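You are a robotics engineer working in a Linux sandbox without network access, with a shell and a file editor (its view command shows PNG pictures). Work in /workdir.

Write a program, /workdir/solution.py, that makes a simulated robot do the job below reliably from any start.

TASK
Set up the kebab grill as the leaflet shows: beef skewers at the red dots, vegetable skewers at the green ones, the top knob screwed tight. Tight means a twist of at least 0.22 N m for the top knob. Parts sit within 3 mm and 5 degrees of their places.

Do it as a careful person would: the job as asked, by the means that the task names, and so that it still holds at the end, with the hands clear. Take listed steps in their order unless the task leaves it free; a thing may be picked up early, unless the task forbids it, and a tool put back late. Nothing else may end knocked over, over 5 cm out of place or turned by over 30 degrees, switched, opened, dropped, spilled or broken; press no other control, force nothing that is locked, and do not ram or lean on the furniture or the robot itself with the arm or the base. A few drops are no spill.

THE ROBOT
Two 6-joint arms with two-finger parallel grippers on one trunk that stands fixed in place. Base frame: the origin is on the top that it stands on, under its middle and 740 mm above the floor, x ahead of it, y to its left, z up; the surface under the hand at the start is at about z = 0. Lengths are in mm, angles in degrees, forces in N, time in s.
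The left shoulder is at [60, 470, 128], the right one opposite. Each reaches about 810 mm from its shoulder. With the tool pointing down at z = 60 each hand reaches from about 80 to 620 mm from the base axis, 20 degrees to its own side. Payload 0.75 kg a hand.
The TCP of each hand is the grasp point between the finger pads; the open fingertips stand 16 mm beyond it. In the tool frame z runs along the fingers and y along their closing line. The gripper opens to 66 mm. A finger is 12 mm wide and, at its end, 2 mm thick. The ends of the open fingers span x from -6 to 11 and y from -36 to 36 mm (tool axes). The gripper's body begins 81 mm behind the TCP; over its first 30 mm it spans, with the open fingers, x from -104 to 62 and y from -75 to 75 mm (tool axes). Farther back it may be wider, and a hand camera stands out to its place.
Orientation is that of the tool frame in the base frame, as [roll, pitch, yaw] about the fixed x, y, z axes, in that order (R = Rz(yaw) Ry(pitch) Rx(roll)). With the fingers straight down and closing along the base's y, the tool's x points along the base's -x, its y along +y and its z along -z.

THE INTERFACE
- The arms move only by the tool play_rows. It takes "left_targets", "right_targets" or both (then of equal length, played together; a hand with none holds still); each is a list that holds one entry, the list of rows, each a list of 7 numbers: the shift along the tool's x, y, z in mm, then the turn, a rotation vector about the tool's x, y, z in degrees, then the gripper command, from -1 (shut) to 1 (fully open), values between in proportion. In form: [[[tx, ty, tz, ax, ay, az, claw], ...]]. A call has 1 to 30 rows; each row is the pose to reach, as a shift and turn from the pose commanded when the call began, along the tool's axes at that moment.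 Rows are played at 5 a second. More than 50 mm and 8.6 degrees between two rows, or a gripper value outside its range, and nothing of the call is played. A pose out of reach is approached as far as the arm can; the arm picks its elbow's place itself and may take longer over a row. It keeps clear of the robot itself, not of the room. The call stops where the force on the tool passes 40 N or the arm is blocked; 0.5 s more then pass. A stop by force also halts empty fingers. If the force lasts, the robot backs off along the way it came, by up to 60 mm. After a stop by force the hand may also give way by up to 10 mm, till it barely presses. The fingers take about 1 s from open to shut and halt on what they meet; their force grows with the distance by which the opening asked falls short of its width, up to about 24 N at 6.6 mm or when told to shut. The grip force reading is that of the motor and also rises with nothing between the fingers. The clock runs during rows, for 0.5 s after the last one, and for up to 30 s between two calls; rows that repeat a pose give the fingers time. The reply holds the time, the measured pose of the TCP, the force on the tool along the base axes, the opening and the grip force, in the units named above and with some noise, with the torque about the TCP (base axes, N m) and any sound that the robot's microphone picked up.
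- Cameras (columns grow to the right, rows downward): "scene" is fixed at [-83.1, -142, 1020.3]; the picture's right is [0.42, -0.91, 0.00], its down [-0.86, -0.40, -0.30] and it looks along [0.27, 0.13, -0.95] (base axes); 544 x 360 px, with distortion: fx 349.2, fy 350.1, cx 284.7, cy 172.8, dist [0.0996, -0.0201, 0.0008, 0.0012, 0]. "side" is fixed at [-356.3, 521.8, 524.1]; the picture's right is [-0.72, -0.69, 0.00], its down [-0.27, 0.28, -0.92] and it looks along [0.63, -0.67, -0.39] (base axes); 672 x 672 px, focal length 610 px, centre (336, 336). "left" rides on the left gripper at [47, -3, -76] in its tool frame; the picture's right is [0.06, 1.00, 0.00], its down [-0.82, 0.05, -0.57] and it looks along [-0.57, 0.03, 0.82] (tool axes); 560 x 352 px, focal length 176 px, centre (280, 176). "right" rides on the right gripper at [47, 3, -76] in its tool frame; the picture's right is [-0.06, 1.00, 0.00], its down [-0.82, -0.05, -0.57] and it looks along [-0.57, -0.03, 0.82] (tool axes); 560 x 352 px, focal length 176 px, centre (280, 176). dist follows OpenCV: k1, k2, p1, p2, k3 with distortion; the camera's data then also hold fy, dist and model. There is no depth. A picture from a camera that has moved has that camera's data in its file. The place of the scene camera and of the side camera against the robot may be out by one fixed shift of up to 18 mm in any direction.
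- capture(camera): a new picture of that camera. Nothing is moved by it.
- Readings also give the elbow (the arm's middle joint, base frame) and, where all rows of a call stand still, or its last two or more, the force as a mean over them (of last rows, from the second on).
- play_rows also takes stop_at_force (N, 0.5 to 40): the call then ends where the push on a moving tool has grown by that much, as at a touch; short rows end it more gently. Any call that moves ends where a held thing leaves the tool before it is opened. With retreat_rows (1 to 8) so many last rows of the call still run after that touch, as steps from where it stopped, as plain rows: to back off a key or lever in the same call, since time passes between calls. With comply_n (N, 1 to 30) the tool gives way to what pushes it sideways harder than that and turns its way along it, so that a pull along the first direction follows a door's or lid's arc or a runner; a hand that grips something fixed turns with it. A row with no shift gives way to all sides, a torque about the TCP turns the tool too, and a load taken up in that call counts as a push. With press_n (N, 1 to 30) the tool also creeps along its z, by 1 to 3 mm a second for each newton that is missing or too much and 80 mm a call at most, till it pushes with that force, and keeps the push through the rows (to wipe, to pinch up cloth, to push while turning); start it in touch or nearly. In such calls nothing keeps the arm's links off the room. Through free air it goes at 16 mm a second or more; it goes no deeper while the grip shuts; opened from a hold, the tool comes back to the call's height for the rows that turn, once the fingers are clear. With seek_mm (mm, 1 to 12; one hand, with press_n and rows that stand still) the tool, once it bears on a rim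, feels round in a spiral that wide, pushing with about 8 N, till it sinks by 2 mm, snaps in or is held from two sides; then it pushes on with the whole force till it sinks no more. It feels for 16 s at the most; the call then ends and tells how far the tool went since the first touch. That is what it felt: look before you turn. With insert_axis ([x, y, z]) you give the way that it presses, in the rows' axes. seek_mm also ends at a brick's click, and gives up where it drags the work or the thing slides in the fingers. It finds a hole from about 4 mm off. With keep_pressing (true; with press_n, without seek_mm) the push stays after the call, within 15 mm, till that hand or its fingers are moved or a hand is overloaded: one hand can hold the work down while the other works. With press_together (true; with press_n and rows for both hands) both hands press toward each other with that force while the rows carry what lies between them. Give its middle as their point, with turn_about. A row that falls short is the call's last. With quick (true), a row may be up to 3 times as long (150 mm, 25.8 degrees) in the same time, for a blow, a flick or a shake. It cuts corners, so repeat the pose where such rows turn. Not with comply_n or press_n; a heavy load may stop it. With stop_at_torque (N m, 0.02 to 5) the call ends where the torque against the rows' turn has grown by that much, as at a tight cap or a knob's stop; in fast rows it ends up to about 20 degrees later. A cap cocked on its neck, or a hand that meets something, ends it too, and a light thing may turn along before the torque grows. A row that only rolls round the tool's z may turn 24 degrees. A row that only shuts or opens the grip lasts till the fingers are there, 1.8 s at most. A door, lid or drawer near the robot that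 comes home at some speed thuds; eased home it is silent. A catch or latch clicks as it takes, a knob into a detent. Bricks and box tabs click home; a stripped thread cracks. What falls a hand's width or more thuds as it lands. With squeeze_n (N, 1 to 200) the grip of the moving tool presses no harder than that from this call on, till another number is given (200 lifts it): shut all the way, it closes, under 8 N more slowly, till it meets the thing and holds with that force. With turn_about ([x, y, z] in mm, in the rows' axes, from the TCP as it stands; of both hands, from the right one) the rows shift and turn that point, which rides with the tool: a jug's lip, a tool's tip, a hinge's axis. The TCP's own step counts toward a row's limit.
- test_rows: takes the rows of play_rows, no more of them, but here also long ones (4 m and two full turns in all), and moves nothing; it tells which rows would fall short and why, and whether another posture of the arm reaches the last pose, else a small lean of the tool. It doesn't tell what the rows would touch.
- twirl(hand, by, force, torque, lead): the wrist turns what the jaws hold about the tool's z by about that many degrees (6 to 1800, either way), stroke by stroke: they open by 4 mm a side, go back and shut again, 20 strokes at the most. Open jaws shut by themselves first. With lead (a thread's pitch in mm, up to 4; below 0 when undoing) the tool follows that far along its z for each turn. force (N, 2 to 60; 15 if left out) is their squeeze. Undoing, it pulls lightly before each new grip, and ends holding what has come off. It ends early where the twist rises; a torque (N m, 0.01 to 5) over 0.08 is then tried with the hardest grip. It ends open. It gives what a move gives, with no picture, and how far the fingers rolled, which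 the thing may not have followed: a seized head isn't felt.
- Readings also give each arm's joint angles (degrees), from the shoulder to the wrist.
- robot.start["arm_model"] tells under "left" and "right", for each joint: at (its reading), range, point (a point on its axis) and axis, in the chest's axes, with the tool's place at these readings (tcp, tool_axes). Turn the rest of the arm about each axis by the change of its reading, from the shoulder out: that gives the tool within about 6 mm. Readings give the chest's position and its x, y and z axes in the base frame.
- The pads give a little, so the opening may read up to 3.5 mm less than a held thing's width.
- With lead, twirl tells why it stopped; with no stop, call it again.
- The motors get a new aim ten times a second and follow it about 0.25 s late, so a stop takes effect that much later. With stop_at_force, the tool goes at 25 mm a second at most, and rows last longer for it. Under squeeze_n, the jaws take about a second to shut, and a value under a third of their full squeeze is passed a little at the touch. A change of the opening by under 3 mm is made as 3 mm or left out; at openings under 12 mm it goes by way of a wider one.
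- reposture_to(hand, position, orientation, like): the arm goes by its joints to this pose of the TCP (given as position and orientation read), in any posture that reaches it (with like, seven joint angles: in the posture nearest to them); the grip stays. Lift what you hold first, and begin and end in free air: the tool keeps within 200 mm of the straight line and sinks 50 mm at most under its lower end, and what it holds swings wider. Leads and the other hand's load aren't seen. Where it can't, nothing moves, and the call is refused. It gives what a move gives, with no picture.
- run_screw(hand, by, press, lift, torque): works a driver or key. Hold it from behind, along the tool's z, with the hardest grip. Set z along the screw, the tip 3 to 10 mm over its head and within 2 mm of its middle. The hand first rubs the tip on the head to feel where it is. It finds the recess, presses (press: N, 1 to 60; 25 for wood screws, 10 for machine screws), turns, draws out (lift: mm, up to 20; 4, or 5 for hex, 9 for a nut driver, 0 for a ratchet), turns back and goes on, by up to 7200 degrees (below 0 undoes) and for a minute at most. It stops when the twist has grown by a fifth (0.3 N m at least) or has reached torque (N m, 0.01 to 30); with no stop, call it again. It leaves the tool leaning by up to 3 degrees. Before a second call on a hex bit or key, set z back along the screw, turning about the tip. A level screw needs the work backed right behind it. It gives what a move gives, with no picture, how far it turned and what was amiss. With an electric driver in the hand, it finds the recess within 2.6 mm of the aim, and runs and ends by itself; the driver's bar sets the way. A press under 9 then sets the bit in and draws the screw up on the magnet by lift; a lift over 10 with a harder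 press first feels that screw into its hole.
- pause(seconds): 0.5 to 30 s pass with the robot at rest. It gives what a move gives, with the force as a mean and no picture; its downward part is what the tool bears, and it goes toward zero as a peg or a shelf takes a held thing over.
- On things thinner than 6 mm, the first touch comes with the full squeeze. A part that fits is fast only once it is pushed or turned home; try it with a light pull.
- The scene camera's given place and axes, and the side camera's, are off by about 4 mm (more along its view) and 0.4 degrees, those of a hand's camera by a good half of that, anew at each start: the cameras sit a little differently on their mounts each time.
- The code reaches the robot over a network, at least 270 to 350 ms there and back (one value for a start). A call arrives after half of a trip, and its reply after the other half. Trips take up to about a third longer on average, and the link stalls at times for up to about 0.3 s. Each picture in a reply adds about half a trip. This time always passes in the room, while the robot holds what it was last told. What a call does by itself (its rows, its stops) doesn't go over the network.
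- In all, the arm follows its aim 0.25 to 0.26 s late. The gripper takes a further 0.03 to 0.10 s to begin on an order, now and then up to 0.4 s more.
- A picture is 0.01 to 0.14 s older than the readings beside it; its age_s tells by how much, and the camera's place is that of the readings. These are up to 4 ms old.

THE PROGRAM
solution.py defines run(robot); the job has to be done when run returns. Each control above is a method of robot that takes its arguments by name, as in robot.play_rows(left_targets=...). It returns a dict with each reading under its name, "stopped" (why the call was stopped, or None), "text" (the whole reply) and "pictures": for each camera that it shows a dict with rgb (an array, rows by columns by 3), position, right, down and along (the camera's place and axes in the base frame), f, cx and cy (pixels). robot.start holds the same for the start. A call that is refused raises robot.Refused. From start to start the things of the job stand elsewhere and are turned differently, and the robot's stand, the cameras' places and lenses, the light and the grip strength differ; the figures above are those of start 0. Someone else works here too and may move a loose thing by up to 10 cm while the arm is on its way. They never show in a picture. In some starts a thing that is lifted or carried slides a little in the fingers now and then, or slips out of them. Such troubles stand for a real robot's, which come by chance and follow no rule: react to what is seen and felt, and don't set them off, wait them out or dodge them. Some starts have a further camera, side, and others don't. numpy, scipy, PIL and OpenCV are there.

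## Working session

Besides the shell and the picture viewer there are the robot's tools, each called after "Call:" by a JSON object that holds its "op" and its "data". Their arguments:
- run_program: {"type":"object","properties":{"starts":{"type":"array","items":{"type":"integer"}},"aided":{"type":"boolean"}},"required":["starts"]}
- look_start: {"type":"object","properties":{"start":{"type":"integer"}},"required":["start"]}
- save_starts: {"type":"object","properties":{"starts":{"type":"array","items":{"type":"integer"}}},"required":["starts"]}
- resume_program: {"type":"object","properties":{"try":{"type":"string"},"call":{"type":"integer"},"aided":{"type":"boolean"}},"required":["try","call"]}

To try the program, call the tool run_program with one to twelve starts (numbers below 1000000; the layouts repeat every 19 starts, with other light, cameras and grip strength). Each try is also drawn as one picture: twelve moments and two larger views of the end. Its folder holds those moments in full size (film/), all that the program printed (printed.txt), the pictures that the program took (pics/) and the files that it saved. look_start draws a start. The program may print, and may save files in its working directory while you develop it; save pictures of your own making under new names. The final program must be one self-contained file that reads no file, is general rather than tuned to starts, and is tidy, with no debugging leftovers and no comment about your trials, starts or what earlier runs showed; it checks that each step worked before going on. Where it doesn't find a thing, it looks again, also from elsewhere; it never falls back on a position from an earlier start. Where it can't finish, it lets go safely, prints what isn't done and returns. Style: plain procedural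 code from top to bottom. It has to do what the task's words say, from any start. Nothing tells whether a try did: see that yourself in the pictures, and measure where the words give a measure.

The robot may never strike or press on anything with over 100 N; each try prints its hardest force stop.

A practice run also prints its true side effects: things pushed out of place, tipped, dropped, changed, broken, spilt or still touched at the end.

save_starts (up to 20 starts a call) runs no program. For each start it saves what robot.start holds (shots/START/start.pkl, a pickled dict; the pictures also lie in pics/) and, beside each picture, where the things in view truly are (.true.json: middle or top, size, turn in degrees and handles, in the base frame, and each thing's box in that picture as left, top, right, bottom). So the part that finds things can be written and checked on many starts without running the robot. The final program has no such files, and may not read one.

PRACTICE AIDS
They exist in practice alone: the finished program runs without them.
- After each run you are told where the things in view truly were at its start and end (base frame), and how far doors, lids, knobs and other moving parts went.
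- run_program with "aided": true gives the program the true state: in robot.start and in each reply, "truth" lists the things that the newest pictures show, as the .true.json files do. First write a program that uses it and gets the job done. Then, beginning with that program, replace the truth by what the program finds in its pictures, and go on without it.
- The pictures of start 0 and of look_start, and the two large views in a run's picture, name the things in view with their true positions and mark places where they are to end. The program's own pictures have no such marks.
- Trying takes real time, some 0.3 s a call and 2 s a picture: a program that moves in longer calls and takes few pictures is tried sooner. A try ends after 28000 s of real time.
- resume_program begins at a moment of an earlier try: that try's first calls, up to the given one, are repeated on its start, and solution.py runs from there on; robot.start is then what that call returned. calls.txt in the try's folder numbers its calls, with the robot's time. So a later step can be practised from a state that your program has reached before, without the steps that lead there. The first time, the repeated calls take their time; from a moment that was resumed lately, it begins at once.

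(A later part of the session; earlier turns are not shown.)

```bash
cd /workdir && cat src/a_kin.py src/b_plan.py
```

```text
import numpy as np
import cv2
from scipy import ndimage
from scipy.optimize import least_squares
from scipy.spatial.transform import Rotation

# ---------------------------------------------------------------- geometry and kinematics

HANDS = ("left", "right")
OTHER = {"left": "right", "right": "left"}
SHOULDER = {"left": np.array([60.0, 470.0, 128.0]), "right": np.array([60.0, -470.0, 128.0])}
UPPER, BEND, FORE, TOOL = 305.85, np.radians(11.227), 300.0, 199.7
JOINT_LOW = np.radians([-168, -85, 27, -168, 14, -170.0])
JOINT_HIGH = np.radians([168, 66, 143, 168, 121, 170.0])
UP = np.array([0.0, 0.0, 1.0])
rad, deg, norm = np.radians, np.degrees, np.linalg.norm


def turn(axis, a):
    """Rotations by the angles a about coordinate axis 0, 1 or 2."""
    a = np.asarray(a, float)
    i, j = (axis + 1) % 3, (axis + 2) % 3
    R = np.zeros(a.shape + (3, 3))
    R[..., axis, axis] = 1
    R[..., i, i] = R[..., j, j] = np.cos(a)
    R[..., j, i] = np.sin(a)
    R[..., i, j] = -np.sin(a)
    return R


def frame(p=(0, 0, 0), R=np.eye(3)):
    p = np.asarray(p, float)
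    T = np.zeros(np.broadcast_shapes(p.shape[:-1], R.shape[:-2]) + (4, 4))
    T[..., :3, :3], T[..., :3, 3], T[..., 3, 3] = R, p, 1
    return T


def inv(T):
    return np.linalg.inv(T)


def apply(T, P):
    return np.asarray(P, float) @ np.swapaxes(T[..., :3, :3], -1, -2) + (T[:3, 3] if T.ndim == 2 else T[:, None, :3, 3])


def rotvec(R):
    return Rotation.from_matrix(R).as_rotvec()


def nudge(x):
    """Frame from a shift and a rotation vector."""
    return frame(x[:3], cv2.Rodrigues(np.array(x[3:6], float))[0])


def wrap(a, period=2 * np.pi):
    return (a + period / 2) % period - period / 2


def unit(v):
    return v / np.maximum(norm(v, axis=-1, keepdims=True), 1e-9)


def polar(r, a, z=0.0):
    return np.stack(np.broadcast_arrays(r * np.cos(a), r * np.sin(a), z), -1).astype(float)


def bearing(v):
    return np.arctan2(v[..., 1], v[..., 0])


def chain(h, q):
    """Elbow and wrist places and the rotations of upper arm, forearm, wrist and tool."""
    q = np.asarray(q, float)
    R1 = turn(2, q[..., 0]) @ turn(1, q[..., 1])
    R2 = R1 @ turn(1, q[..., 2]) @ turn(2, q[..., 3])
    R3 = R2 @ turn(1, q[..., 4])
    elbow = SHOULDER[h] + UPPER * (R1 @ np.array([np.sin(BEND), 0, np.cos(BEND)]))
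    return elbow, elbow + FORE * R2[..., 2], R1, R2, R3, R3 @ turn(2, q[..., 5])


def fk(h, q):
    _, wrist, _, _, _, R = chain(h, q)
    return frame(wrist + TOOL * R[..., 2], R)


def ik(h, T):
    """Elbow-up joint angles for tool poses; out of reach the elbow comes out straight."""
    w = T[..., :3, 3] - TOOL * T[..., :3, 2] - SHOULDER[h]
    c = np.clip(((w * w).sum(-1) - UPPER ** 2 - FORE ** 2) / (2 * UPPER * FORE), -1, 1)
    e = np.arccos(c)
    s = np.arctan2(np.hypot(w[..., 0], w[..., 1]), w[..., 2]) - np.arctan2(FORE * np.sin(e), UPPER + FORE * c)
    M = np.swapaxes(turn(2, bearing(w)) @ turn(1, s + e), -1, -2) @ T[..., :3, :3]
    return np.stack([bearing(w), s - BEND, e + BEND, np.arctan2(M[..., 1, 2], M[..., 0, 2]),
                     np.arccos(np.clip(M[..., 2, 2], -1, 1)), np.arctan2(M[..., 2, 1], -M[..., 2, 0])], -1)


def jacobian(h, q, point=None):
    elbow, wrist, R1, R2, R3, R = chain(h, q)
    point = wrist + TOOL * R[:, 2] if point is None else point
    axes = np.array([UP, R1[:, 1], R1[:, 1], R2[:, 2], R2[:, 1], R3[:, 2]])
    at = np.array([SHOULDER[h], SHOULDER[h], elbow, wrist, wrist, wrist])
    return np.vstack([np.cross(axes, point - at).T, axes.T])


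def tool_axes(azimuth, tilt, roll=0.0):
    """Tool pointing down with its tip swung toward the azimuth; at roll 0 its camera hangs underneath."""
    return turn(2, azimuth) @ turn(1, np.pi - np.asarray(tilt)) @ turn(2, roll)


def read_pose(reply, h):
    return frame(reply[h + "_position"], Rotation.from_euler("xyz", reply[h + "_orientation"], degrees=True).as_matrix())


# ---------------------------------------------------------------- clearance and path planning

arms = {h: {} for h in HANDS}
posts = {}      # name -> upright cylinders as rows of x, y, radius, foot, top
slabs = {}      # name -> (frame, half sizes) of a box
dice = np.random.default_rng(0)

BODY = np.array([[x, y, -86, 16] for x in (-10, 10) for y in np.linspace(-61, 61, 8)]
                + [[53, 0, -82, 11], [35, 0, -86, 6], [24, 0, -97, 9], [-14, 0, -117, 30], [-26, 0, -96, 16],
                   [0, 0, -160, 42], [0, 0, -200, 42], [-55, 0, -124, 16]]
                + [[x, y, z, 19] for x, z in ((-80, -122), (-96, -113)) for y in (-10, 10)], float)
LEVERS = np.array([500, 500, 400, 150, 220, 100.0])


def hand_balls(opening):
    """Balls (x, y, z, radius) that fill the fingers and the gripper, in the tool frame."""
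    rows = []
    for z in (15, 11, 6, 0, -8, -17, -28, -40, -50, -64):
        grow = min(16 - z, 62) * 24 / 62
        r = 1 + grow / 2
        wide = max((6 + grow if z > -60 else 22) - r, 0)
        rows += [[x, s * (opening / 2 + r), z, r] for x in (-wide, 0, wide) for s in (-1, 1)]
    return np.vstack([rows, BODY])


def arm_balls(h, q, balls):
    """Centres and radii of the balls of the hand and the two links, for rows of joint angles."""
    elbow, wrist, _, _, _, R = chain(h, q)
    hand = apply(frame(wrist + TOOL * R[..., 2], R), balls[:, :3])
    t = np.linspace(0, 1, 8)[None, :-1, None]
    fore = elbow[:, None] + t * (wrist - elbow)[:, None]
    upper = elbow[:, None] + t[:, 1:6] * (SHOULDER[h] - elbow)[:, None]
    return np.concatenate([hand, fore, upper], 1), np.r_[balls[:, 3], 55, 48, 32, 30, 30, 38, 42, np.full(5, 48)]


def arm_posts(h, q=None):
    """The arm without its load, as upright cylinders."""
    C, radii = arm_balls(h, (arms[h]["q"] if q is None else q)[None], hand_balls(arms[h]["opening"]))
    return np.c_[C[0, :, :2], radii, C[0, :, 2] - radii, C[0, :, 2] + radii]


def gap_to_posts(C, radii, rows):
    dr = np.hypot(C[..., 0, None] - rows[:, 0], C[..., 1, None] - rows[:, 1]) - rows[:, 2]
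    dz = np.maximum(rows[:, 3] - C[..., 2, None], C[..., 2, None] - rows[:, 4])
    d = np.hypot(np.maximum(dr, 0), np.maximum(dz, 0)) + np.minimum(np.maximum(dr, dz), 0)
    return (d.min(-1) - radii).min(-1)


def joint_room(h, q):
    """How many degrees the joints are from the ends of their ranges, and the wrist from the waist's axis."""
    read = q - arms[h]["offset"]
    out = UPPER * np.sin(q[..., 1] + BEND) + FORE * np.sin(q[..., 1] + q[..., 2])
    return np.minimum(deg(np.minimum(read - JOINT_LOW, JOINT_HIGH - read).min(-1)), (out - 65) / 5)


def clearance(h, q, balls=None, skip=(), give=0.0):
    """Least gap between the arm with its load and all else, for rows of joint angles; -99 outside the joints' ranges."""
    q = np.atleast_2d(q)
    gap = np.full(len(q), -99.0)
    ok = joint_room(h, q) >= -give
    if not ok.any():
        return gap
    if balls is None:
        balls = np.vstack([hand_balls(arms[h]["opening"]), arms[h]["load"]])
    C, radii = arm_balls(h, q[ok], balls)
    C = C.astype(np.float32)
    n = len(balls)
    least = (C[..., 2] - radii).min(1)
    rows = np.array([r for name, group in posts.items() if name not in skip for r in group], np.float32)
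    least = np.minimum(least, gap_to_posts(C, radii, rows))
    least = np.minimum(least, gap_to_posts(C[:, :n], radii[:n], np.array(
        [[*SHOULDER[h][:2], 108, 0, 20], [*SHOULDER[h][:2], 70, 0, 175]], np.float32)))
    for name, (T, half) in slabs.items():
        if name not in skip:
            d = np.abs((C - T[:3, 3].astype(np.float32)) @ T[:3, :3].astype(np.float32)) - half
            least = np.minimum(least, (norm(np.maximum(d, 0), axis=-1) + np.minimum(d.max(-1), 0) - radii).min(1))
    big = np.flatnonzero(radii[:n] > 8)
    own = norm(C[:, big, None] - C[:, None, [n + 1, n + 2, n + 3, n + 4, n + 7, n + 8, n + 9, n + 10]], axis=-1)
    least = np.minimum(least, 5 * (own - radii[big, None] - 30).min((1, 2)))
    mate = OTHER[h]
    if mate not in skip:
        D, sizes = arm_balls(mate, arms[mate]["q"][None], np.vstack([hand_balls(arms[mate]["opening"]), arms[mate]["load"]]))
        D, sizes = D[0, sizes > 4].astype(np.float32), sizes[sizes > 4]
        square = (C * C).sum(-1)[..., None] + (D * D).sum(-1) - 2 * C @ D.T
        least = np.minimum(least, ((np.sqrt(np.maximum(square, 0)) - sizes).min(-1) - radii).min(1) - 15)
    gap[ok] = least
    return gap


def find_path(h, start, goal, joints_of, weights, low, high, margin=20.0):
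    """Joint angles along a clear path between two configurations, or None."""
    ends = np.array([start, goal])
    give = max(0.1 - joint_room(h, joints_of(ends)[0]), 0)
    slack = np.minimum(clearance(h, joints_of(ends), give=give), margin) - 1.5
    if slack[1] < -20:
        return None

    def between(a, b, step=12.0):
        return np.linspace(a, b, int(norm((b - a) * weights) / step) + 2)

    def clear(a, b):
        c = between(a, b)
        q = joints_of(c)
        if np.abs(np.diff(q, axis=0)).max() > 0.5:
            return False
        need = np.minimum((slack + 0.15 * norm((c[:, None] - ends) * weights, axis=-1)).min(1), margin)
        return all((clearance(h, q[k::4], give=give) >= need[k::4]).all() for k in (2, 0, 1, 3) if k < len(q))

    route = [start, goal] if clear(start, goal) else None
    trees = [[(start, -1)], [(goal, -1)]]
    for n in range(0 if route else 500):
        tree, mate = trees[n % 2], trees[1 - n % 2]
        aim = dice.uniform(low, high)
        if n % 3:
            aim = np.clip(ends[0] + dice.uniform() * (ends[1] - ends[0]) + dice.normal(0, 130, len(aim)) / weights, low, high)
        i = int(np.argmin([norm((c - aim) * weights) for c, _ in tree]))
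        aim = tree[i][0] + (aim - tree[i][0]) * min(1, dice.uniform(50, 220) / norm((aim - tree[i][0]) * weights))
        if not clear(tree[i][0], aim):
            continue
        tree.append((aim, i))
        j = int(np.argmin([norm((c - aim) * weights) for c, _ in mate]))
        if clear(aim, mate[j][0]):
            halves = []
            for t, k in ((tree, len(tree) - 1), (mate, j)):
                halves.append([])
                while k >= 0:
                    halves[-1].append(t[k][0])
                    k = t[k][1]
            route = halves[n % 2][::-1] + halves[1 - n % 2]
            break
    if route is None:
        return None
    for _ in range(30 if len(route) > 2 else 0):
        i, j = sorted(dice.choice(len(route) - 1, 2, replace=False))
        a = route[i] + dice.uniform() * (route[i + 1] - route[i])
        b = route[j] + dice.uniform() * (route[j + 1] - route[j])
        if clear(a, b):
            route = route[:i + 1] + [a, b] + route[j + 1:]
    return joints_of(np.vstack([start] + [between(a, b, 5.0)[1:] for a, b in zip(route, route[1:])]))


def free_path(h, q, margin=20.0):
    return find_path(h, arms[h]["q"], q, lambda c: c, LEVERS, JOINT_LOW, JOINT_HIGH, margin)


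def level_path(h, T, margin=20.0):
    """A path on which the tool turns about the vertical alone, so that its load stays upright."""
    now = fk(h, arms[h]["q"])
    spin = T[:3, :3] @ now[:3, :3].T
    angle = np.arctan2(spin[1, 0] - spin[0, 1], spin[0, 0] + spin[1, 1])
    lean = rotvec(turn(2, -angle) @ spin)
    for total in (angle, angle - np.sign(angle) * 2 * np.pi):
        start, goal = np.r_[now[:3, 3], 0, 0], np.r_[T[:3, 3], total, 1]

        def joints_of(c):
            return ik(h, frame(c[:, :3], turn(2, c[:, 3]) @ Rotation.from_rotvec(c[:, 4:] * lean).as_matrix() @ now[:3, :3]))

        low = np.r_[np.minimum(start, goal)[:3] - [200, 200, 20], min(total, 0) - 1, 0]
        high = np.r_[np.maximum(start, goal)[:3] + [200, 200, 220], max(total, 0) + 1, 1]
        path = find_path(h, start, goal, joints_of, np.array([1, 1, 1, 170, 1 + 200 * norm(lean)]), low, high, margin)
        if path is not None:
            return path
    return None
```

```bash
cd /workdir && cat src/c_see.py src/d_move.py
```

```text
# ---------------------------------------------------------------- pictures and edge fitting

RED, LIGHT, COOL = np.array([1.0, -1, 0]), np.array([0.3, 0.4, 0.3]), np.array([-1.0, 0, 1])


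def make_view(picture):
    u, _, vt = np.linalg.svd(np.array([picture["right"], picture["down"], picture["along"]], float).T)
    rgb = np.asarray(picture["rgb"], np.float32)
    return {"rgb": rgb, "T": frame(picture["position"], u @ vt), "dist": picture.get("dist"),
            "f": np.array([picture["f"], picture.get("fy", picture["f"])]),
            "c": np.array([picture["cx"], picture["cy"]]) - 0.5, "open": np.ones(rgb.shape[:2], np.float32)}


def project(view, P, T=None):
    T = view["T"] if T is None else T
    C = (np.asarray(P, float) - T[:3, 3]) @ T[:3, :3]
    n = np.clip(C[..., :2] / np.maximum(C[..., 2:], 1e-3), -30, 30)
    if view["dist"] is not None:
        k1, k2, p1, p2, k3 = view["dist"]
        x, y = n[..., 0], n[..., 1]
        r = np.minimum(x * x + y * y, 1.9)
        g = 1 + r * (k1 + r * (k2 + r * k3))
        n = np.stack([x * g + 2 * p1 * x * y + p2 * (r + 2 * x * x), y * g + p1 * (r + 2 * y * y) + 2 * p2 * x * y], -1)
    return n * view["f"] + view["c"]


def sample(image, uv):
    flat = uv.reshape(-1, 2).astype(np.float32)
    padded = np.concatenate([flat, np.zeros((1024 - len(flat) % 1024, 2), np.float32)]).reshape(-1, 1024, 2)
    values = cv2.remap(image, padded, None, cv2.INTER_LINEAR, borderMode=cv2.BORDER_CONSTANT)
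    return values.reshape((-1,) + image.shape[2:])[:len(flat)].reshape(uv.shape[:-1] + image.shape[2:])


def cover(view, P, grow=2, T=None):
    """Marks what lies behind the convex hull of the points as unseen."""
    hull = cv2.convexHull(np.round(project(view, P, T)).astype(np.int32))
    cv2.fillConvexPoly(view["open"], hull, 0)
    cv2.polylines(view["open"], [hull], True, 0, 2 * grow + 1)


def cover_fingers(view, mount, opening):
    for s in (-1, 1):
        rings = [[[x, s * (opening / 2 + y), z] for x in (-w, w) for y in (0, t)]
                 for z, w, t in ((16, 6, 2), (-46, 30, 26), (-66, 22, 26))]
        cover(view, rings[0] + rings[1], 4, mount)
        cover(view, rings[1] + rings[2], 8, mount)


def unblocked(eye, P, rows):
    """Whether the sight lines to the points miss the upright cylinders."""
    rows = np.asarray(rows, float).reshape(-1, 5)
    d, o = (P - eye)[:, None], eye[:2] - rows[:, :2]
    a, b = (d[..., :2] ** 2).sum(-1) + 1e-9, (d[..., :2] * o).sum(-1)
    square = b * b - a * ((o * o).sum(-1) - rows[:, 2] ** 2)
    root, dz = np.sqrt(np.maximum(square, 0)), np.where(np.abs(d[..., 2]) < 1e-6, 1e-6, d[..., 2])
    t0, t1 = (rows[:, 3] - eye[2]) / dz, (rows[:, 4] - eye[2]) / dz
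    enter = np.maximum(np.maximum((-b - root) / a, np.minimum(t0, t1)), 0)
    leave = np.minimum(np.minimum((-b + root) / a, np.maximum(t0, t1)), 1)
    return ~((square > 0) & ((leave - enter) * norm(d, axis=-1) > 1.5)).any(1)


def ring(r, z, n, colour=None, at=(0, 0), side=0, eye=None):
    """Edge points of a level circle as rows of place, tangent, outward direction and the colour that falls outward."""
    a = (np.arange(n) + 0.5) * 2 * np.pi / n
    rows = np.hstack([polar(r, a, z) + [at[0], at[1], 0], polar(1, a + np.pi / 2), polar(1, a),
                      np.tile(np.zeros(3) if colour is None else colour, (n, 1))])
    return rows[side * ((eye - rows[:, :3]) * rows[:, 6:9]).sum(1) > 0] if side else rows


def flanks(r, z0, z1, n, eye, colour=None, at=(0, 0)):
    """Edge points on the two outlines of an upright cylinder, as seen from the eye."""
    d = eye[:2] - at
    n = n if norm(d) > 1.1 * r else 0
    a = np.repeat(bearing(d) + np.array([-1, 1]) * np.arccos(min(r / norm(d), 1)), n)
    return np.hstack([polar(r, a, np.tile(np.linspace(z0, z1, n), 2)) + [at[0], at[1], 0], np.tile(UP, (2 * n, 1)), polar(1, a),
                      np.tile(np.zeros(3) if colour is None else colour, (2 * n, 1))])


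def edge_profiles(view, T, edges, reach):
    """Picture places, outward normals and edge strength along these normals; T is the camera in the edges' frame."""
    uv, ahead, outside = project(view, edges[:, :3] + 0.2 * np.stack([0 * edges[:, :3], edges[:, 3:6], edges[:, 6:9]]), T)
    along = unit(ahead - uv)
    normal = along[:, ::-1] * [1, -1]
    normal *= np.where(((outside - uv) * normal).sum(1) < 0, -1, 1)[:, None]
    steps = np.arange(-reach - 1, reach + 1.1, 0.5)
    line = uv[:, None] + steps[:, None] * normal[:, None]
    profile = sum(sample(view["rgb"], line + k * along[:, None]) for k in (-0.8, 0, 0.8)) / 3
    fall = profile[:, :-2] - profile[:, 2:]
    strength = np.where(edges[:, 9:].any(1)[:, None], (fall * edges[:, None, 9:]).sum(-1), norm(fall, axis=-1) / 1.7)
    return uv, normal, strength * (ndimage.minimum_filter1d(sample(view["open"], line), 5)[:, 1:-1] > 0.99)


def find_edges(view, T, edges, reach, least=3.0):
    """The edges that were found, where they are in the picture, their normals and weights."""
    uv, normal, strength = edge_profiles(view, T, edges, reach)
    steps = np.arange(-reach - 0.5, reach + 0.6, 0.5)
    mid, low, high = strength[:, 1:-1], strength[:, :-2], strength[:, 2:]
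    peaks = np.where((mid >= low) & (mid > high) & (low != 0) & (high != 0), mid, 0)
    k = np.argmax(peaks * np.exp(-0.5 * (steps[1:-1] / (0.7 * reach)) ** 2), 1)
    i = np.arange(len(k))
    offset = steps[1:-1][k] + 0.25 * (low - high)[i, k] / np.minimum((low + high - 2 * mid)[i, k], -1e-6)
    good = peaks[i, k] > least
    return edges[good], (uv + offset[:, None] * normal)[good], normal[good], np.minimum(peaks[i, k] / (4 * least), 1)[good]


def fit(shots, x0, spread, reaches=(3, 2, 1.5, 1.5), noise=0.35):
    """Fits x so that model edges meet those of the pictures.

    A shot is a view, a function of x that gives the camera in the model's frame, and a function of that camera
    that gives the edges. Returns x, its information matrix, the share of the edges in view that agree, and how many are in view."""
    x, spread = np.array(x0, float), np.array(spread, float)
    for reach in reaches:
        found, total = [], 0
        for view, camera, model in shots:
            edges = model(camera(x))
            edges = edges[sample(view["open"], project(view, edges[:, :3], camera(x))) > 0.99]
            total += len(edges)
            if len(edges):
                found.append((view, camera) + find_edges(view, camera(x), edges, reach))
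        if sum(len(f[2]) for f in found) < 6:
            return x, np.zeros((len(x), len(x))), 0.0, total
        weight = np.concatenate([f[5] for f in found])

        def miss(x):
            return np.concatenate([((project(v, e[:, :3], camera(x)) - uv) * n).sum(1) for v, camera, e, uv, n, _ in found])

        r = miss(x)
        J = np.stack([(miss(x + step) - r) * 100 for step in np.diag(spread / 100)], 1)
        u = np.zeros(len(x))
        for _ in range(6):
            w = weight / (1 + ((r + J @ u) / (0.3 * reach)) ** 2) ** 2 / noise ** 2
            H = (J.T * w) @ J
            u = -np.linalg.solve(H + np.eye(len(x)), J.T @ (w * r) + (x - x0) / spread)
        x = x + u * spread
    return x, H / np.outer(spread, spread), (np.abs(miss(x)) < 0.7).sum() / total, total


def best_shift(view, T, edges, reach):
    """The shift of the picture, in pixels, at which it shows most of the edges, and how well it shows them."""
    edges = edges[sample(view["open"], project(view, edges[:, :3], T)) > 0.99]
    if len(edges) < 6:
        return np.zeros(2), 0.0
    uv, normal, _ = edge_profiles(view, T, edges, 0)
    smooth = cv2.GaussianBlur(view["rgb"], (0, 0), 1.2)
    slope = np.stack([cv2.Sobel(smooth, -1, 1, 0), cv2.Sobel(smooth, -1, 0, 1)], -1) / -8
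    slope = np.pad(slope * view["open"][..., None, None], ((reach, reach), (reach, reach), (0, 0), (0, 0)))
    score = np.zeros((2 * reach + 1, 2 * reach + 1))
    for (u, v), n, colour in zip(np.round(uv).astype(int), normal, edges[:, 9:]):
        fall = slope[v:v + 2 * reach + 1, u:u + 2 * reach + 1] @ n
        s = np.maximum(fall @ colour, 0) if colour.any() else norm(fall, axis=-1) / 1.7
        score += s / (s + 6)
    return np.array(np.unravel_index(np.argmax(score), score.shape))[::-1] - reach, score.max() / len(edges)


def swing(view, T, point, shift):
    """The small turn of the camera that moves the point by that shift in the picture."""
    uv = project(view, point, T)
    a, b = (unit(np.r_[(p - view["c"]) / view["f"], 1]) for p in (uv, uv + shift))
    return np.cross(b, a)
# ---------------------------------------------------------------- moving

bot = {}
FULL, NOTHING = 66.0, np.zeros((0, 4))
PARK = {"left": rad([10, -45, 105, 0, 95, 0]), "right": rad([-10, -45, 105, 0, 95, 0])}
GIVE = rad([0, 0.18, 0.19, 0.85, 0.55, 0])
STICK = rad([0.25, 0.22, 0.42, 0.15, 0.08, 0.25])


def trouble(why):
    raise RuntimeError(why)


def note_reply(reply):
    bot["reply"] = reply
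    for h, arm in arms.items():
        arm["q"] = ik(h, read_pose(reply, h)) + arm["offset"]
        arm["T"] = fk(h, arm["q"])
        arm["opening"] = reply[h + "_opening"]


def call(name, **arguments):
    try:
        reply = getattr(bot["robot"], name)(**arguments)
    except bot["robot"].Refused as why:
        trouble("a call was refused: %s" % why)
    note_reply(reply)
    return reply


def weight_torques(h, q):
    elbow, wrist, _, _, _, R = chain(h, q)
    masses = ((0.8, 0.35 * SHOULDER[h] + 0.65 * elbow, 2), (0.32, 0.67 * elbow + 0.33 * wrist, 3),
              (0.41, 0.15 * elbow + 0.85 * wrist, 4), (0.67, wrist + 98 * R[:, 2] - 8 * R[:, 0], 6))
    return sum(-0.00981 * m * jacobian(h, q, p)[2] * (np.arange(6) < n) for m, p, n in masses)


def motor_aim(h, q):
    """What the motors must be told for the joints to get to q, against sag and friction."""
    arm = arms[h]
    arm["way"] = np.clip(arm["way"] + (q - arm["goal"]) / rad(0.12), -1, 1)
    arm["goal"] = q
    load = weight_torques(h, q)
    return q - arm["offset"] - GIVE * load + arm["way"] * (STICK + [0, rad(0.065) * abs(load[1]), 0, 0, 0, 0]) + arm["trim"]


def play(h, qs, opening=None, **options):
    """Plays joint angles as rows; the grip goes to the opening, or stays. True if a stop that was asked for ended it."""
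    arm = arms[h]
    arm["grip"] = arm["grip"] if opening is None else float(np.clip(2 * opening / FULL - 1, -1, 1))
    poses = fk(h, np.array([motor_aim(h, q) for q in qs]))
    steps = inv(arm["told"]) @ poses
    rows = np.c_[steps[:, :3, 3], deg(rotvec(steps[:, :3, :3])), np.full(len(steps), arm["grip"])]
    reply = call("play_rows", **{h + "_targets": [rows.tolist()]}, **options)
    arm["told"] = poses[-1]
    if reply["stopped"]:
        forget_aim(h)
        if not options or "left the tool" in reply["stopped"]:
            trouble("a move was " + reply["stopped"])
    return bool(reply["stopped"])


def forget_aim(h):
    """After a stop the motors' aim is known only roughly."""
    arm = arms[h]
    arm.update(goal=arm["q"], way=np.zeros(6), trim=np.zeros(6), sure=False)
    arm["told"] = fk(h, motor_aim(h, arm["q"]))


def renew_aim(h):
    """Gives the motors a known aim where the arm stands, which must be in free air."""
    forget_aim(h)
    T = arms[h]["told"]
    call("reposture_to", hand=h, position=T[:3, 3].tolist(),
         orientation=Rotation.from_matrix(T[:3, :3]).as_euler("xyz", degrees=True).tolist())
    arms[h]["sure"] = True


def follow(h, path, pace=1.0, **options):
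    """Moves along rows of joint angles, with soft starts and stops."""
    T = fk(h, path)
    cost = np.maximum.reduce([norm(np.diff(T[:, :3, 3], axis=0), axis=1) / 33, np.abs(np.diff(path, axis=0)).max(1) / rad(8),
                              norm(rotvec(np.swapaxes(T[:-1, :3, :3], 1, 2) @ T[1:, :3, :3]), axis=1) / rad(6.2)])
    s = np.r_[0, np.cumsum(cost / pace + 1e-9)]
    calls = int(np.ceil(s[-1] / 25))
    for i in range(calls):
        length = s[-1] / calls
        n = int(np.ceil(length)) + (2 if length > 1.5 else 0)
        w = np.minimum(np.minimum(np.arange(n), np.arange(n)[::-1]) + 1, 3)
        t = (i + np.cumsum(w) / w.sum()) * length
        if play(h, np.stack([np.interp(t, s, path[:, j]) for j in range(6)], 1), **options):
            return True
    return False


def line(h, A, B, step=4.0):
    """Joint angles along the straight way between two tool poses."""
    spin = rotvec(B[:3, :3] @ A[:3, :3].T)
    t = np.linspace(0, 1, int(max(norm(B[:3, 3] - A[:3, 3]), 150 * norm(spin)) / step) + 2)[:, None]
    return ik(h, frame(A[:3, 3] + t * (B[:3, 3] - A[:3, 3]), Rotation.from_rotvec(t * spin).as_matrix() @ A[:3, :3]))


def glide(h, T, pace=0.4):
    follow(h, line(h, fk(h, arms[h]["goal"]), T), pace)


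def raised(T, dz):
    return frame([0, 0, dz]) @ T


def miss_at(h, point):
    """How far a point of the tool is from where it was sent."""
    return apply(fk(h, arms[h]["goal"]), point) - apply(arms[h]["T"], point)


def trim_wrist(h, point, gain=0.7):
    """Has the next rows cancel the level miss of a point of the tool, mostly by the wrist, whose joints stick least."""
    arm = arms[h]
    ease = np.array([0.12, 0.05, 0.05, 1, 1, 0.3])
    J = jacobian(h, arm["q"], apply(arm["T"], point))
    J = np.vstack([J[:2], 0.1 * J[2:3], 25 * J[3:]]) * ease
    arm["trim"] = arm["trim"] + gain * ease * np.linalg.solve(J.T @ J + 400 * np.eye(6), J[:2].T @ miss_at(h, point)[:2])


def settle(h, point=(0, 0, 0), within=1.0, tries=5):
    """Repeats the aim with corrections till a point of the tool is where it was sent."""
    arm = arms[h]
    for _ in range(tries):
        miss, lag = miss_at(h, point), arm["goal"] - arm["q"]
        if norm(miss) > 12 or norm(miss[:2]) < within and abs(miss[2]) < 2.5:
            break
        far = np.abs(lag) > rad(0.25)
        if far.any() and (norm(miss[:2]) > 3 or abs(miss[2]) > 2.5):
            arm["trim"] = np.clip(arm["trim"] + 0.6 * lag * far * (arm["way"] * np.sign(lag) > 0.5), -0.015, 0.015)
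            arm["way"] = np.where(far, np.sign(lag), arm["way"])
        else:
            trim_wrist(h, point)
        play(h, [arm["goal"]])


def travel(h, q, margin=20.0, level=False):
    """Moves to the joint angles on a clear path; False if there is none."""
    arm = arms[h]
    if not arm["sure"] or norm(miss_at(h, (0, 0, 0))) > 10:
        renew_aim(h)
    path = level_path(h, fk(h, q), margin) if level else free_path(h, q, margin)
    if path is None:
        return False
    arm["trim"] = np.zeros(6)
    follow(h, path, 0.7 if len(arm["load"]) else 1.0)
    return True


def set_grip(h, opening, rows=1):
    play(h, [arms[h]["goal"]] * rows, opening)


def park(h):
    if np.abs(arms[h]["goal"] - PARK[h]).max() > 0.02 and not (travel(h, PARK[h], 25) or travel(h, PARK[h], 10)):
        trouble("the %s arm has no clear way back" % h)


def look(camera):
    """A new picture with the poses of both hands; in that of a hand its fingers are marked as unseen."""
    view = make_view(bot["robot"].capture(camera=camera)["pictures"][camera])
    view["tools"] = {h: arms[h]["T"] for h in HANDS}
    if camera == "scene":
        view["T"] = bot["scene shift"] @ view["T"]
    else:
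        arm = arms[camera]
        view.update(hand=camera, read=ik(camera, view["T"] @ inv(arm["given mount"])))
        place_view(view)
        cover_fingers(view, arm["mount"], arm["opening"])
    return view


def place_view(view):
    arm = arms[view["hand"]]
    view["tool"] = fk(view["hand"], view["read"] + arm["offset"])
    view["T"] = view["tool"] @ arm["mount"]


def viewpoints(h, target, eyes, dip=14.0):
    """Joint angles that put the hand's camera at the eyes, rolled at random, with the target that far above the picture's middle."""
    ahead = unit(target - eyes)
    R = turn(2, bearing(ahead)) @ turn(1, np.arccos(ahead[:, 2])) @ turn(2, dice.uniform(-np.pi, np.pi, len(eyes))) @ turn(0, rad(-dip))
    return ik(h, frame(eyes, R) @ inv(arms[h]["mount"]))


def peer(h, P, walls, distances, rises, liking=lambda way: 1.0):
    """Takes the hand to where its camera sees the points past the walls, and gives its picture; None if it finds no such place."""
    arm, middle, n = arms[h], P.mean(0), 4000
    far, rise = dice.uniform(*distances, n), rad(dice.uniform(*rises, n))
    ways = polar(np.cos(rise), dice.uniform(-np.pi, np.pi, n), np.sin(rise))
    qs = viewpoints(h, middle, middle + far[:, None] * ways, dice.uniform(-25, 20, n))
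    keep = np.flatnonzero(joint_room(h, qs) > 3)[:900]
    qs, far, ways, blank = qs[keep], far[keep], ways[keep], arm["blank"]
    cameras, walls = fk(h, qs) @ arm["mount"], np.vstack([walls, arm_posts(OTHER[h])])
    seen = sample(blank["open"], project(blank, apply(inv(cameras), P), np.eye(4))) > 0.99
    seen = np.array([(row & unblocked(T[:3, 3], P, walls)).mean() for row, T in zip(seen, cameras)])
    worth = seen ** 4 * liking(ways) / far / (1 + 0.05 * np.abs(qs - arm["q"]).sum(1))
    if arm["opening"] < FULL - 4 and clearance(h, arm["q"], hand_balls(FULL))[0] > 5:
        set_grip(h, FULL)
    best = np.argsort(-worth)[:250]
    for k in best[(seen[best] > 0.6) & (clearance(h, qs[best]) > 22)][:3]:
        if travel(h, qs[k]):
            log("peer", h, seen[k], far[k], ways[k], float(np.mean(liking(ways[k:k + 1]))))
            return look(h)
    return None


def wake(robot):
    bot.update({"robot": robot, "scene shift": np.eye(4)})
    cv2.setNumThreads(1)
    for h, arm in arms.items():
        blank = make_view(robot.start["pictures"][h])
        mount = inv(read_pose(robot.start, h)) @ blank["T"]
        cover_fingers(blank, mount, FULL - 6)
        blank["open"] = cv2.erode(blank["open"], np.ones((15, 15)), borderValue=0)
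        del blank["rgb"]
        arm.update({"blank": blank, "given mount": mount, "mount": mount, "offset": np.zeros(6), "load": NOTHING, "grip": 1.0})
    note_reply(robot.start)
    for h in HANDS:
        forget_aim(h)
```

```bash
cd /workdir && cat src/e_cal.py src/f_parts.py
```

```text
# ---------------------------------------------------------------- the base, and setting the arms right against it

PLATE, RIM, DOTS, PEGS, POST_TOP, STUD_TOP = 45.0, 101.0, 93.9, 60.0, 220.0, 254.0
grill = {"T": np.eye(4), "on": {"post": [[0, 0, 12, 0, POST_TOP]]}}


def base_edges(T, dots=True):
    eye = T[:3, 3]
    edges = [ring(RIM + 0.2, PLATE, 90, LIGHT, side=1, eye=eye), ring(RIM - 0.3, PLATE, 90, 0.7 * COOL + 0.6 * LIGHT, side=-1, eye=eye)]
    if len(grill["on"]) == 1:
        edges += [flanks(12, 60, 205, 12, eye), ring(12, PLATE, 16, side=1, eye=eye)]
    if dots:
        edges += [ring(5.4, PLATE, 14, RED * (1.5 if k % 2 else -1.5), polar(DOTS, k * np.pi / 3)) for k in range(6)]
    edges = np.vstack(edges)
    return edges[unblocked(eye, edges[:, :3], np.vstack(list(grill["on"].values())) - [0, 0, 0.2, 0, 0])]


def dot_angle(view, T):
    """How far the green dots are turned from the base's x axis."""
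    a = rad(np.arange(360))
    uv = project(view, polar(np.array([[DOTS - 2], [DOTS], [DOTS + 2]]), a, PLATE), T)
    seen = sample(view["open"], uv) > 0.99
    red = sample(view["rgb"], uv) @ RED
    red = np.clip((red - np.median(red[seen] if seen.any() else 0)) * seen, -25, 25).sum(0).reshape(3, 120).sum(0)
    return wrap(rad(np.argmax(ndimage.uniform_filter1d(np.roll(red, 60) - red, 6, mode="wrap"))), rad(120))


def sight_base(view, rough):
    """The camera's pose against the base and how sure it is, from one picture; None if the base isn't seen."""
    start, middle, best = inv(grill["T"]) @ view["T"], np.array([0, 0, PLATE]), (0.55, None)
    spread = [15, 15, 15, 0.08, 0.08, 0.08]
    for roll in rad([0, -4, 4, -8, 8] if rough else [0]):
        T = start
        if rough:
            T = T @ nudge(np.r_[0, 0, 0, roll * unit(apply(inv(T), middle))])
            T = T @ nudge(np.r_[0, 0, 0, swing(view, T, middle, best_shift(view, T, base_edges(T, False), 36)[0])])
            T = T @ nudge(fit([(view, lambda x: T @ nudge(x), lambda C: base_edges(C, False))], np.zeros(6), spread, (8, 6, 4, 3, 2))[0])
            T = frame(R=turn(2, -dot_angle(view, T))) @ T
        x, H, share, _ = fit([(view, lambda x: T @ nudge(x), base_edges)], np.zeros(6), spread)
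        if share > best[0]:
            doubt = 2 * np.linalg.inv(H + np.diag(np.power(spread, -2.0))) + np.diag([0.09] * 3 + [2e-6] * 3)
            best = (share, (T @ nudge(x), np.linalg.inv(np.linalg.cholesky(doubt))))
        if share > 0.75:
            break
    return best[1]


def correct_arm(h, offset, mount):
    arms[h].update(goal=arms[h]["goal"] + offset - arms[h]["offset"], offset=offset, mount=mount)
    note_reply(bot["reply"])


def solve_arms(views, guess):
    """Joint offsets, camera mounts and the base's place that fit all sights of the base; returns the misfit of each."""
    spread = np.r_[25, 25, 3, 2.0, np.tile(np.r_[rad([1.5, 0.5, 0.6, 3, 3, 3]), 2, 2, 2, rad([0.25] * 3)], 2)]

    def unpack(u):
        x = u * spread
        return guess @ nudge(np.r_[x[:3], 0, 0, x[3]]), {
            h: (p[:6], arms[h]["given mount"] @ nudge(p[6:])) for h, p in zip(HANDS, x[4:].reshape(2, 12))}

    def misfit(u):
        B, own = unpack(u)
        E = np.array([inv(B @ v["sight"][0]) @ fk(v["hand"], v["read"] + own[v["hand"]][0]) @ own[v["hand"]][1] for v in views])
        return np.einsum("kij,kj->ki", np.array([v["sight"][1] for v in views]), np.c_[E[:, :3, 3], rotvec(E[:, :3, :3])])

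    u = least_squares(lambda u: np.r_[misfit(u).ravel(), u], np.zeros(28), max_nfev=8).x
    u = least_squares(lambda u: np.r_[misfit(u).ravel(), u], u, loss="soft_l1", f_scale=2, max_nfev=12).x
    grill["T"], own = unpack(u)
    for h in HANDS:
        correct_arm(h, *own[h])
    for view in views:
        place_view(view)
    return np.sqrt((misfit(u) ** 2).mean(1))


def mark_base(room=0.0):
    rows = np.array([[0, 0, 103, 0, PLATE], [0, 0, 4, 0, STUD_TOP]] + [[*polar(PEGS, k * np.pi / 3)[:2], 4, 0, PLATE + 13] for k in range(6)], float)
    for name, group in [("base", rows), *grill["on"].items()]:
        group = np.array(group, float)
        posts[name] = np.c_[apply(grill["T"], group[:, :3] * [1, 1, 0])[:, :2], group[:, 2] + room, group[:, 3:] + grill["T"][2, 3]]


def calibrate(count=7):
    """Looks at the base from many sides with both hands, to learn where the hands truly are; None if the base doesn't stay put."""
    views, guess = [], grill["T"]
    for h in HANDS:
        taken, misses = [], 0
        while len(taken) < count and misses < 4:
            sure = len(taken) >= 3
            middle = apply(grill["T"], [0, 0, PLATE + 25])
            qs = viewpoints(h, middle, middle + polar(dice.uniform(50, 230, 400), dice.uniform(-np.pi, np.pi, 400), dice.uniform(130 if sure else 230, 330, 400)))
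            qs = qs[clearance(h, qs) > (28 if sure else 36)]
            novelty = norm((qs[:, None] - np.array(taken or [arms[h]["q"]])) * [2, 1.5, 1.5, 1, 1.5, 0.5], axis=-1).min(1)
            misses += 1
            if not len(qs) or not travel(h, qs[np.argmax(novelty) if taken else np.argmin(novelty)], 24 if sure else 30):
                continue
            view = look(h)
            view["sight"] = sight_base(view, True)
            if view["sight"] is None:
                continue
            off = norm((view["T"] @ inv(view["sight"][0]))[:3, 3] - grill["T"][:3, 3])
            log("sight", h, off)
            if off > (90, 70, 45, 30)[min(len(taken), 3)]:
                break
            misses -= 1
            taken.append(arms[h]["q"])
            views.append(view)
            solve_arms(views, guess)
            mark_base(0 if len(views) > 2 else 15)
        park(h)
        at = spot_base(add_shades(look("scene")))
        if len(taken) < 5 or at is None or norm((at - guess[:3, 3])[:2]) > 8:
            return None
    for view in views:
        view["sight"] = sight_base(view, False) or view["sight"]
    misfit = solve_arms(views, guess)
    log("misfit", misfit)
    mark_base()
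    return views if np.median(misfit) < 3 else None


# ---------------------------------------------------------------- the parts and how they look

SKEWERS = ("beef skewer", "vegetable skewer")
SHAPES = {"collar": [[28, 0, 10], [20, 0, 20]], "guard": [[23, 0, 164]], "cup": [[26, 0, 13], [10, 0, 42]],
          "star": [[73, 0, 4], [13, 0, 16]], "knob": [[17, 0, 22]], **{k: [[2, 0, 30], [19, 30, 150], [5, 150, 190]] for k in SKEWERS}}
PIECES = {SKEWERS[0]: ((40, 62), (69, 91), (98, 120), (127, 149)), SKEWERS[1]: ((40, 58), (76, 99), (116, 140))}
IN_RACK = 12.0
parts = []


def outline(edges, eye):
    """The edges that lie on the outline of a convex body."""
    normal = unit(np.cross(edges[:, 3:6], edges[:, :3] - eye))
    normal *= np.where((normal * edges[:, 6:9]).sum(1) < 0, -1, 1)[:, None]
    return edges[((normal @ edges[:, :3].T).max(1) - (normal * edges[:, :3]).sum(1)) < 0.15]


def part_edges(kind, T):
    """The edges of a part that a camera at T in its frame can see."""
    eye, solid = T[:3, 3], [[0, 0, 0.1, 0, 0.1]]
    above = eye[2] > 13 + 0.4 * norm(eye[:2])
    if kind == "collar":
        edges = [ring(27.9, 10.7, 48), ring(18.1, 21, 32), ring(12.3, 21, 28), ring(28, -0.5, 48, side=int(above), eye=eye),
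                 ring(12.3, 0, 28), flanks(28, 2, 8, 3, eye), flanks(20.2, 12, 17, 4, eye)]
        solid = [[0, 0, 19, 0.1, 19], [0, 0, 27, 1, 10]]
    elif kind == "guard":
        edges = [flanks(22.4, 152, 162, 4, eye), flanks(22.5, 4, 145, 18, eye)]
        edges += [ring(22.5, z, 36, side=1, eye=eye) for z in (0, 13.5, 56.5, 104, 150.5)]
        if eye[2] > 164 + 0.2 * norm(eye[:2]):
            edges += [ring(22.4, 164, 44), ring(20.8, 164, 44)] + [ring(22.2, z, 36, side=-1, eye=eye) for z in (60, 108.2)]
        else:
            edges += [ring(22.5, z, 36, side=1, eye=eye) for z in (60, 107.5, 164)]
    elif kind == "cup":
        edges = [ring(26.2, 13.5, 44), ring(9.2, 42, 28), ring(4.8, 42, 20), flanks(10, 15, 38, 5 if above else 9, eye)]
        edges += [ring(24.6, 13.5, 52), ring(20.4, 2.6, 44, side=-1, eye=eye)] if above else [ring(21.5, 0, 40), ring(3.7, 0, 14)]
        solid = [[0, 0, 9, 0.5, 41]] + [[0, 0, 20.5, 0.5, 13], [0, 0, 23.5, 7, 13]] * (not above)
    elif kind == "star":
        edges = [ring(12.7, 16, 24), ring(4.6, 16, 12)]
        for a in np.arange(6) * np.pi / 3:
            edges += [ring(12.2, 3.4, 12, at=polar(PEGS, a)[:2]), ring(9.2, 3.4, 12, at=polar(PEGS, a)[:2])]
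            edges += [[np.r_[polar(r, a, 3.6) + polar(3.7, a + s), polar(1, a), polar(1, a + s), 0, 0, 0]]
                      for r in (20, 28, 36, 44) for s in (-np.pi / 2, np.pi / 2)]
        solid = [[0, 0, 12, 0, 15]]
    elif kind == "knob":
        hull = [ring(r, z, 50, -LIGHT) for r, z in ((13.2, 21.4), (16.3, 15.8), (16.3, 6.1), (8, 0))]
        edges = [outline(np.vstack(hull + [flanks(16.3, 8, 14, 3, eye, -LIGHT)]), eye)]
        edges += [ring(13.2, 21.4, 40)] if above else [ring(4, 0, 16), ring(8, 0, 16)] if eye[2] < -40 else []
    else:
        colour = RED if kind == SKEWERS[0] else -RED
        hull = [ring(r, z, 24, colour) for r, z in ((2, 190), (4.7, 183.5), (4.7, 156.5), (3.4, 154.5))]
        edges = [outline(np.vstack(hull + [flanks(4.7, 159, 181, 8, eye, colour)]), eye)]
    edges = np.vstack(edges)
    return edges[unblocked(eye, edges[:, :3], solid)]


def edge_scores(view, edges, poses):
    """How well the picture shows the edges, for each of their poses against the camera."""
    if "slope" not in view:
        smooth = cv2.GaussianBlur(view["rgb"], (0, 0), 1.0)
        view["slope"] = [cv2.Sobel(smooth, -1, *d) / -8 for d in ((1, 0), (0, 1))]
    edges, scores = np.float32(edges), []
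    coloured = edges[:, 9:].any(1)
    for T in np.array_split(np.float32(poses), 1 + len(poses) * len(edges) // 30000):
        (x, y, z), tangent, outward = (np.moveaxis(T[:, :3, :3] @ edges[:, k:k + 3].T + (k == 0) * T[:, :3, 3:], 1, 0) for k in (0, 3, 6))
        x, y = x / np.maximum(z, 1), y / np.maximum(z, 1)
        ax, ay = tangent[0] - x * tangent[2], tangent[1] - y * tangent[2]
        scale = np.copysign(1 / (np.hypot(ax, ay) + 1e-6), (outward[0] - x * outward[2]) * ay - (outward[1] - y * outward[2]) * ax)
        ax, ay = (ax * scale)[..., None], (ay * scale)[..., None]
        uv = np.stack([x, y], -1) * np.float32(view["f"]) + np.float32(view["c"])
        gx, gy = (sample(g, uv) for g in view["slope"])
        fall, stray = gx * ay - gy * ax, gx * ax + gy * ay
        size, noise, tint = (np.einsum("...i,...i", a, b) for a, b in ((fall, fall), (stray, stray), (fall, edges[:, 9:])))
        s = np.where(coloured, tint, np.sqrt(size) / 1.7) - np.sqrt(noise) / 1.7
        seen = sample(view["open"], uv) > 0.99
        scores.append((seen * s / (np.abs(s) + 2)).sum(1) / np.maximum(seen.sum(1), 0.6 * len(edges) + 1))
    return np.concatenate(scores)


def walls_round(T):
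    """The upright cylinders that may hide a part at this pose."""
    rows = np.vstack([group for group in posts.values()]).astype(float)
    return rows[(norm(rows[:, :2] - T[:2, 3], axis=1) > 25) & (rows[:, 4] > T[2, 3] + 3)]


def best_fit(views, model, poses, score, cost, middle, spread, tries):
    """Refines the best-scoring poses of a part about a point of its axis; returns the winner and the share of its edges that agree."""
    probes = apply(poses, middle * UP + 25 * np.vstack([np.eye(3), -np.eye(3)]))
    apart = norm(probes[0].mean(0) - views[0]["T"][:3, 3]) / 55
    score, best = score - cost, (0.0, poses[np.argmin(cost)], 0.0)
    for _ in range(tries):
        k = np.argmax(score)
        pivot, doubt = spread(poses[k])
        P = frame(probes[k].mean(0), pivot)
        rest = inv(poses[k]) @ P
        shots = [(v, lambda u, v=v: rest @ inv(P @ nudge(u)) @ v["T"], lambda C, v=v: model(v, C)) for v in views]
        u, _, share, count = fit(shots, np.zeros(6), doubt)
        if share * count >= 12 and share - 2 * cost[k] > best[0]:
            best = share - 2 * cost[k], P @ nudge(u) @ inv(rest), share
        score[norm(probes - probes[k], axis=-1).max(1) < apart] = -9
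    return best[1:]


def upright(T):
    return T[2, 2] > 0.99


def shifted(T, reach, step):
    """The pose moved to each point of a level grid."""
    shifts = np.arange(-(reach // step), reach // step + 1) * step
    return frame(np.stack(np.meshgrid(shifts, shifts, 0.0), -1).reshape(-1, 3) + T[:3, 3], T[:3, :3])


def locate(views, kind, starts, reach, rise=0.2, tries=4):
    """Looks for a part within reach of one or more supposed poses; returns its pose and the share of its edges that agree."""
    starts, middle = starts.reshape(-1, 4, 4), 172 if kind in SKEWERS else SHAPES[kind][-1][2] / 2
    if kind == "star":
        starts = (starts[:, None] @ frame(R=turn(2, rad(np.arange(-30, 30, 3) if reach > 9 else np.arange(-8, 9, 2))))).reshape(-1, 4, 4)
    walls = walls_round(starts[0])

    def model(view, C):
        edges = part_edges(kind, C)
        return edges[unblocked(view["T"][:3, 3], apply(view["T"] @ inv(C), edges[:, :3]), walls)]

    def spread(T):
        tilt = 1e-4 if upright(T) else 0.01 if kind in SKEWERS else 0.04
        return np.eye(3), [3, 3, rise if upright(T) else 2, tilt, tilt, 1e-4 if upright(T) and kind != "star" else 0.06]

    step = min(norm(v["T"][:3, 3] - apply(starts[0], [0, 0, SHAPES[kind][-1][2]])) for v in views) / 100
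    poses = np.array([shifted(T, reach, step) for T in starts])
    score = [np.mean([edge_scores(v, model(v, inv(T) @ v["T"]), inv(v["T"]) @ grid) for v in views], 0) for T, grid in zip(starts, poses)]
    cost = 0.014 / max(reach, 14) * norm(poses[..., :3, 3] - starts[:, None, :3, 3], axis=-1)
    return best_fit(views, model, poses.reshape(-1, 4, 4), np.ravel(score), cost.ravel(), middle, spread, tries)


def food_scores(view, kind, poses):
    """How well the red or green pieces in the picture suit a skewer at each of the poses."""
    u, z = np.meshgrid(np.arange(-20, 21, 2.5), np.arange(28, 150, 2.5))
    inside = np.any([(z > a) & (z < b) for a, b in PIECES[kind]], 0)
    weight = (np.where(inside, np.cos(u * np.pi / 25), -0.6 * (np.abs(u) < 11)) * (175 - z)).ravel()
    image, scores = np.dstack([food_map(view, kind), view["open"]]), []
    for T in np.array_split(poses, 1 + len(poses) // 200):
        food, seen = np.moveaxis(sample(image, beside(view, T, u, z)), -1, 0)
        scores.append(food @ weight / np.maximum(seen @ np.maximum(weight, 0), 0.4 * np.maximum(weight, 0).sum()))
    return np.concatenate(scores)


def food_map(view, kind):
    r, g, b = np.moveaxis(np.log(view["rgb"] + 6), -1, 0)
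    tint = np.minimum(r - g, r - 2 * g + b) if kind == SKEWERS[0] else 1.5 * np.minimum(g - r, g - b)
    return np.clip((tint - 0.15) / 0.3, 0, 1) * view["open"]


def beside(view, poses, u, z):
    """Picture places of points beside the axes of the poses, in planes that face the camera."""
    axis = poses[:, None, :3, 2]
    side = unit(np.cross(axis, view["T"][:3, 3] - poses[:, None, :3, 3]))
    return project(view, poses[:, None, :3, 3] + u.reshape(-1, 1) * side + z.reshape(-1, 1) * axis)


def rod_scores(view, poses):
    """How well the bare end of a skewer stands out at each of the poses."""
    u, z = np.meshgrid([-2.8, 0, 2.8], np.arange(6, 32, 1.5))
    left, rod, right = np.moveaxis(sample(view["rgb"], beside(view, poses, u, z)).reshape(len(poses), -1, 3, 3), 2, 0)
    return norm(np.median(2 * rod - left - right, 1), axis=-1) - norm(np.median(left - right, 1), axis=-1)


def part_balls(kind):
    """Balls (x, y, z, radius) that fill a part."""
    rows = []
    for r, foot, top in SHAPES[kind]:
        size = min(r, max((top - foot) / 2, 4))
        heights = np.linspace(foot + size, top - size, min(int((top - foot) / size), 7)) if top - foot > 2.5 * size else [(foot + top) / 2]
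        n = min(int(np.ceil(2 * np.pi * (r - size) / size)), 18)
        rows += [[*p, size] for z in heights for p in polar(r - size, np.linspace(0, 2 * np.pi, max(n, 1), endpoint=False), z)]
    return np.array(rows)


def mark_part(part):
    T = part["T"]
    if upright(T):
        posts[part["name"]] = np.array([[*T[:2, 3], r, T[2, 3] + foot, T[2, 3] + top] for r, foot, top in SHAPES[part["kind"]]])
    else:
        balls = part_balls(part["kind"])
        posts[part["name"]] = np.array([[x, y, r, z - r, z + r] for (x, y, z), r in zip(apply(T, balls[:, :3]), balls[:, 3])])


def add_part(kind, T):
    name = "%s %d" % (kind, 1 + sum(p["kind"] == kind for p in parts))
    parts.append({"kind": kind, "name": name, "T": T, "placed": False, "touches": 0})
    mark_part(parts[-1])
    return parts[-1]
```

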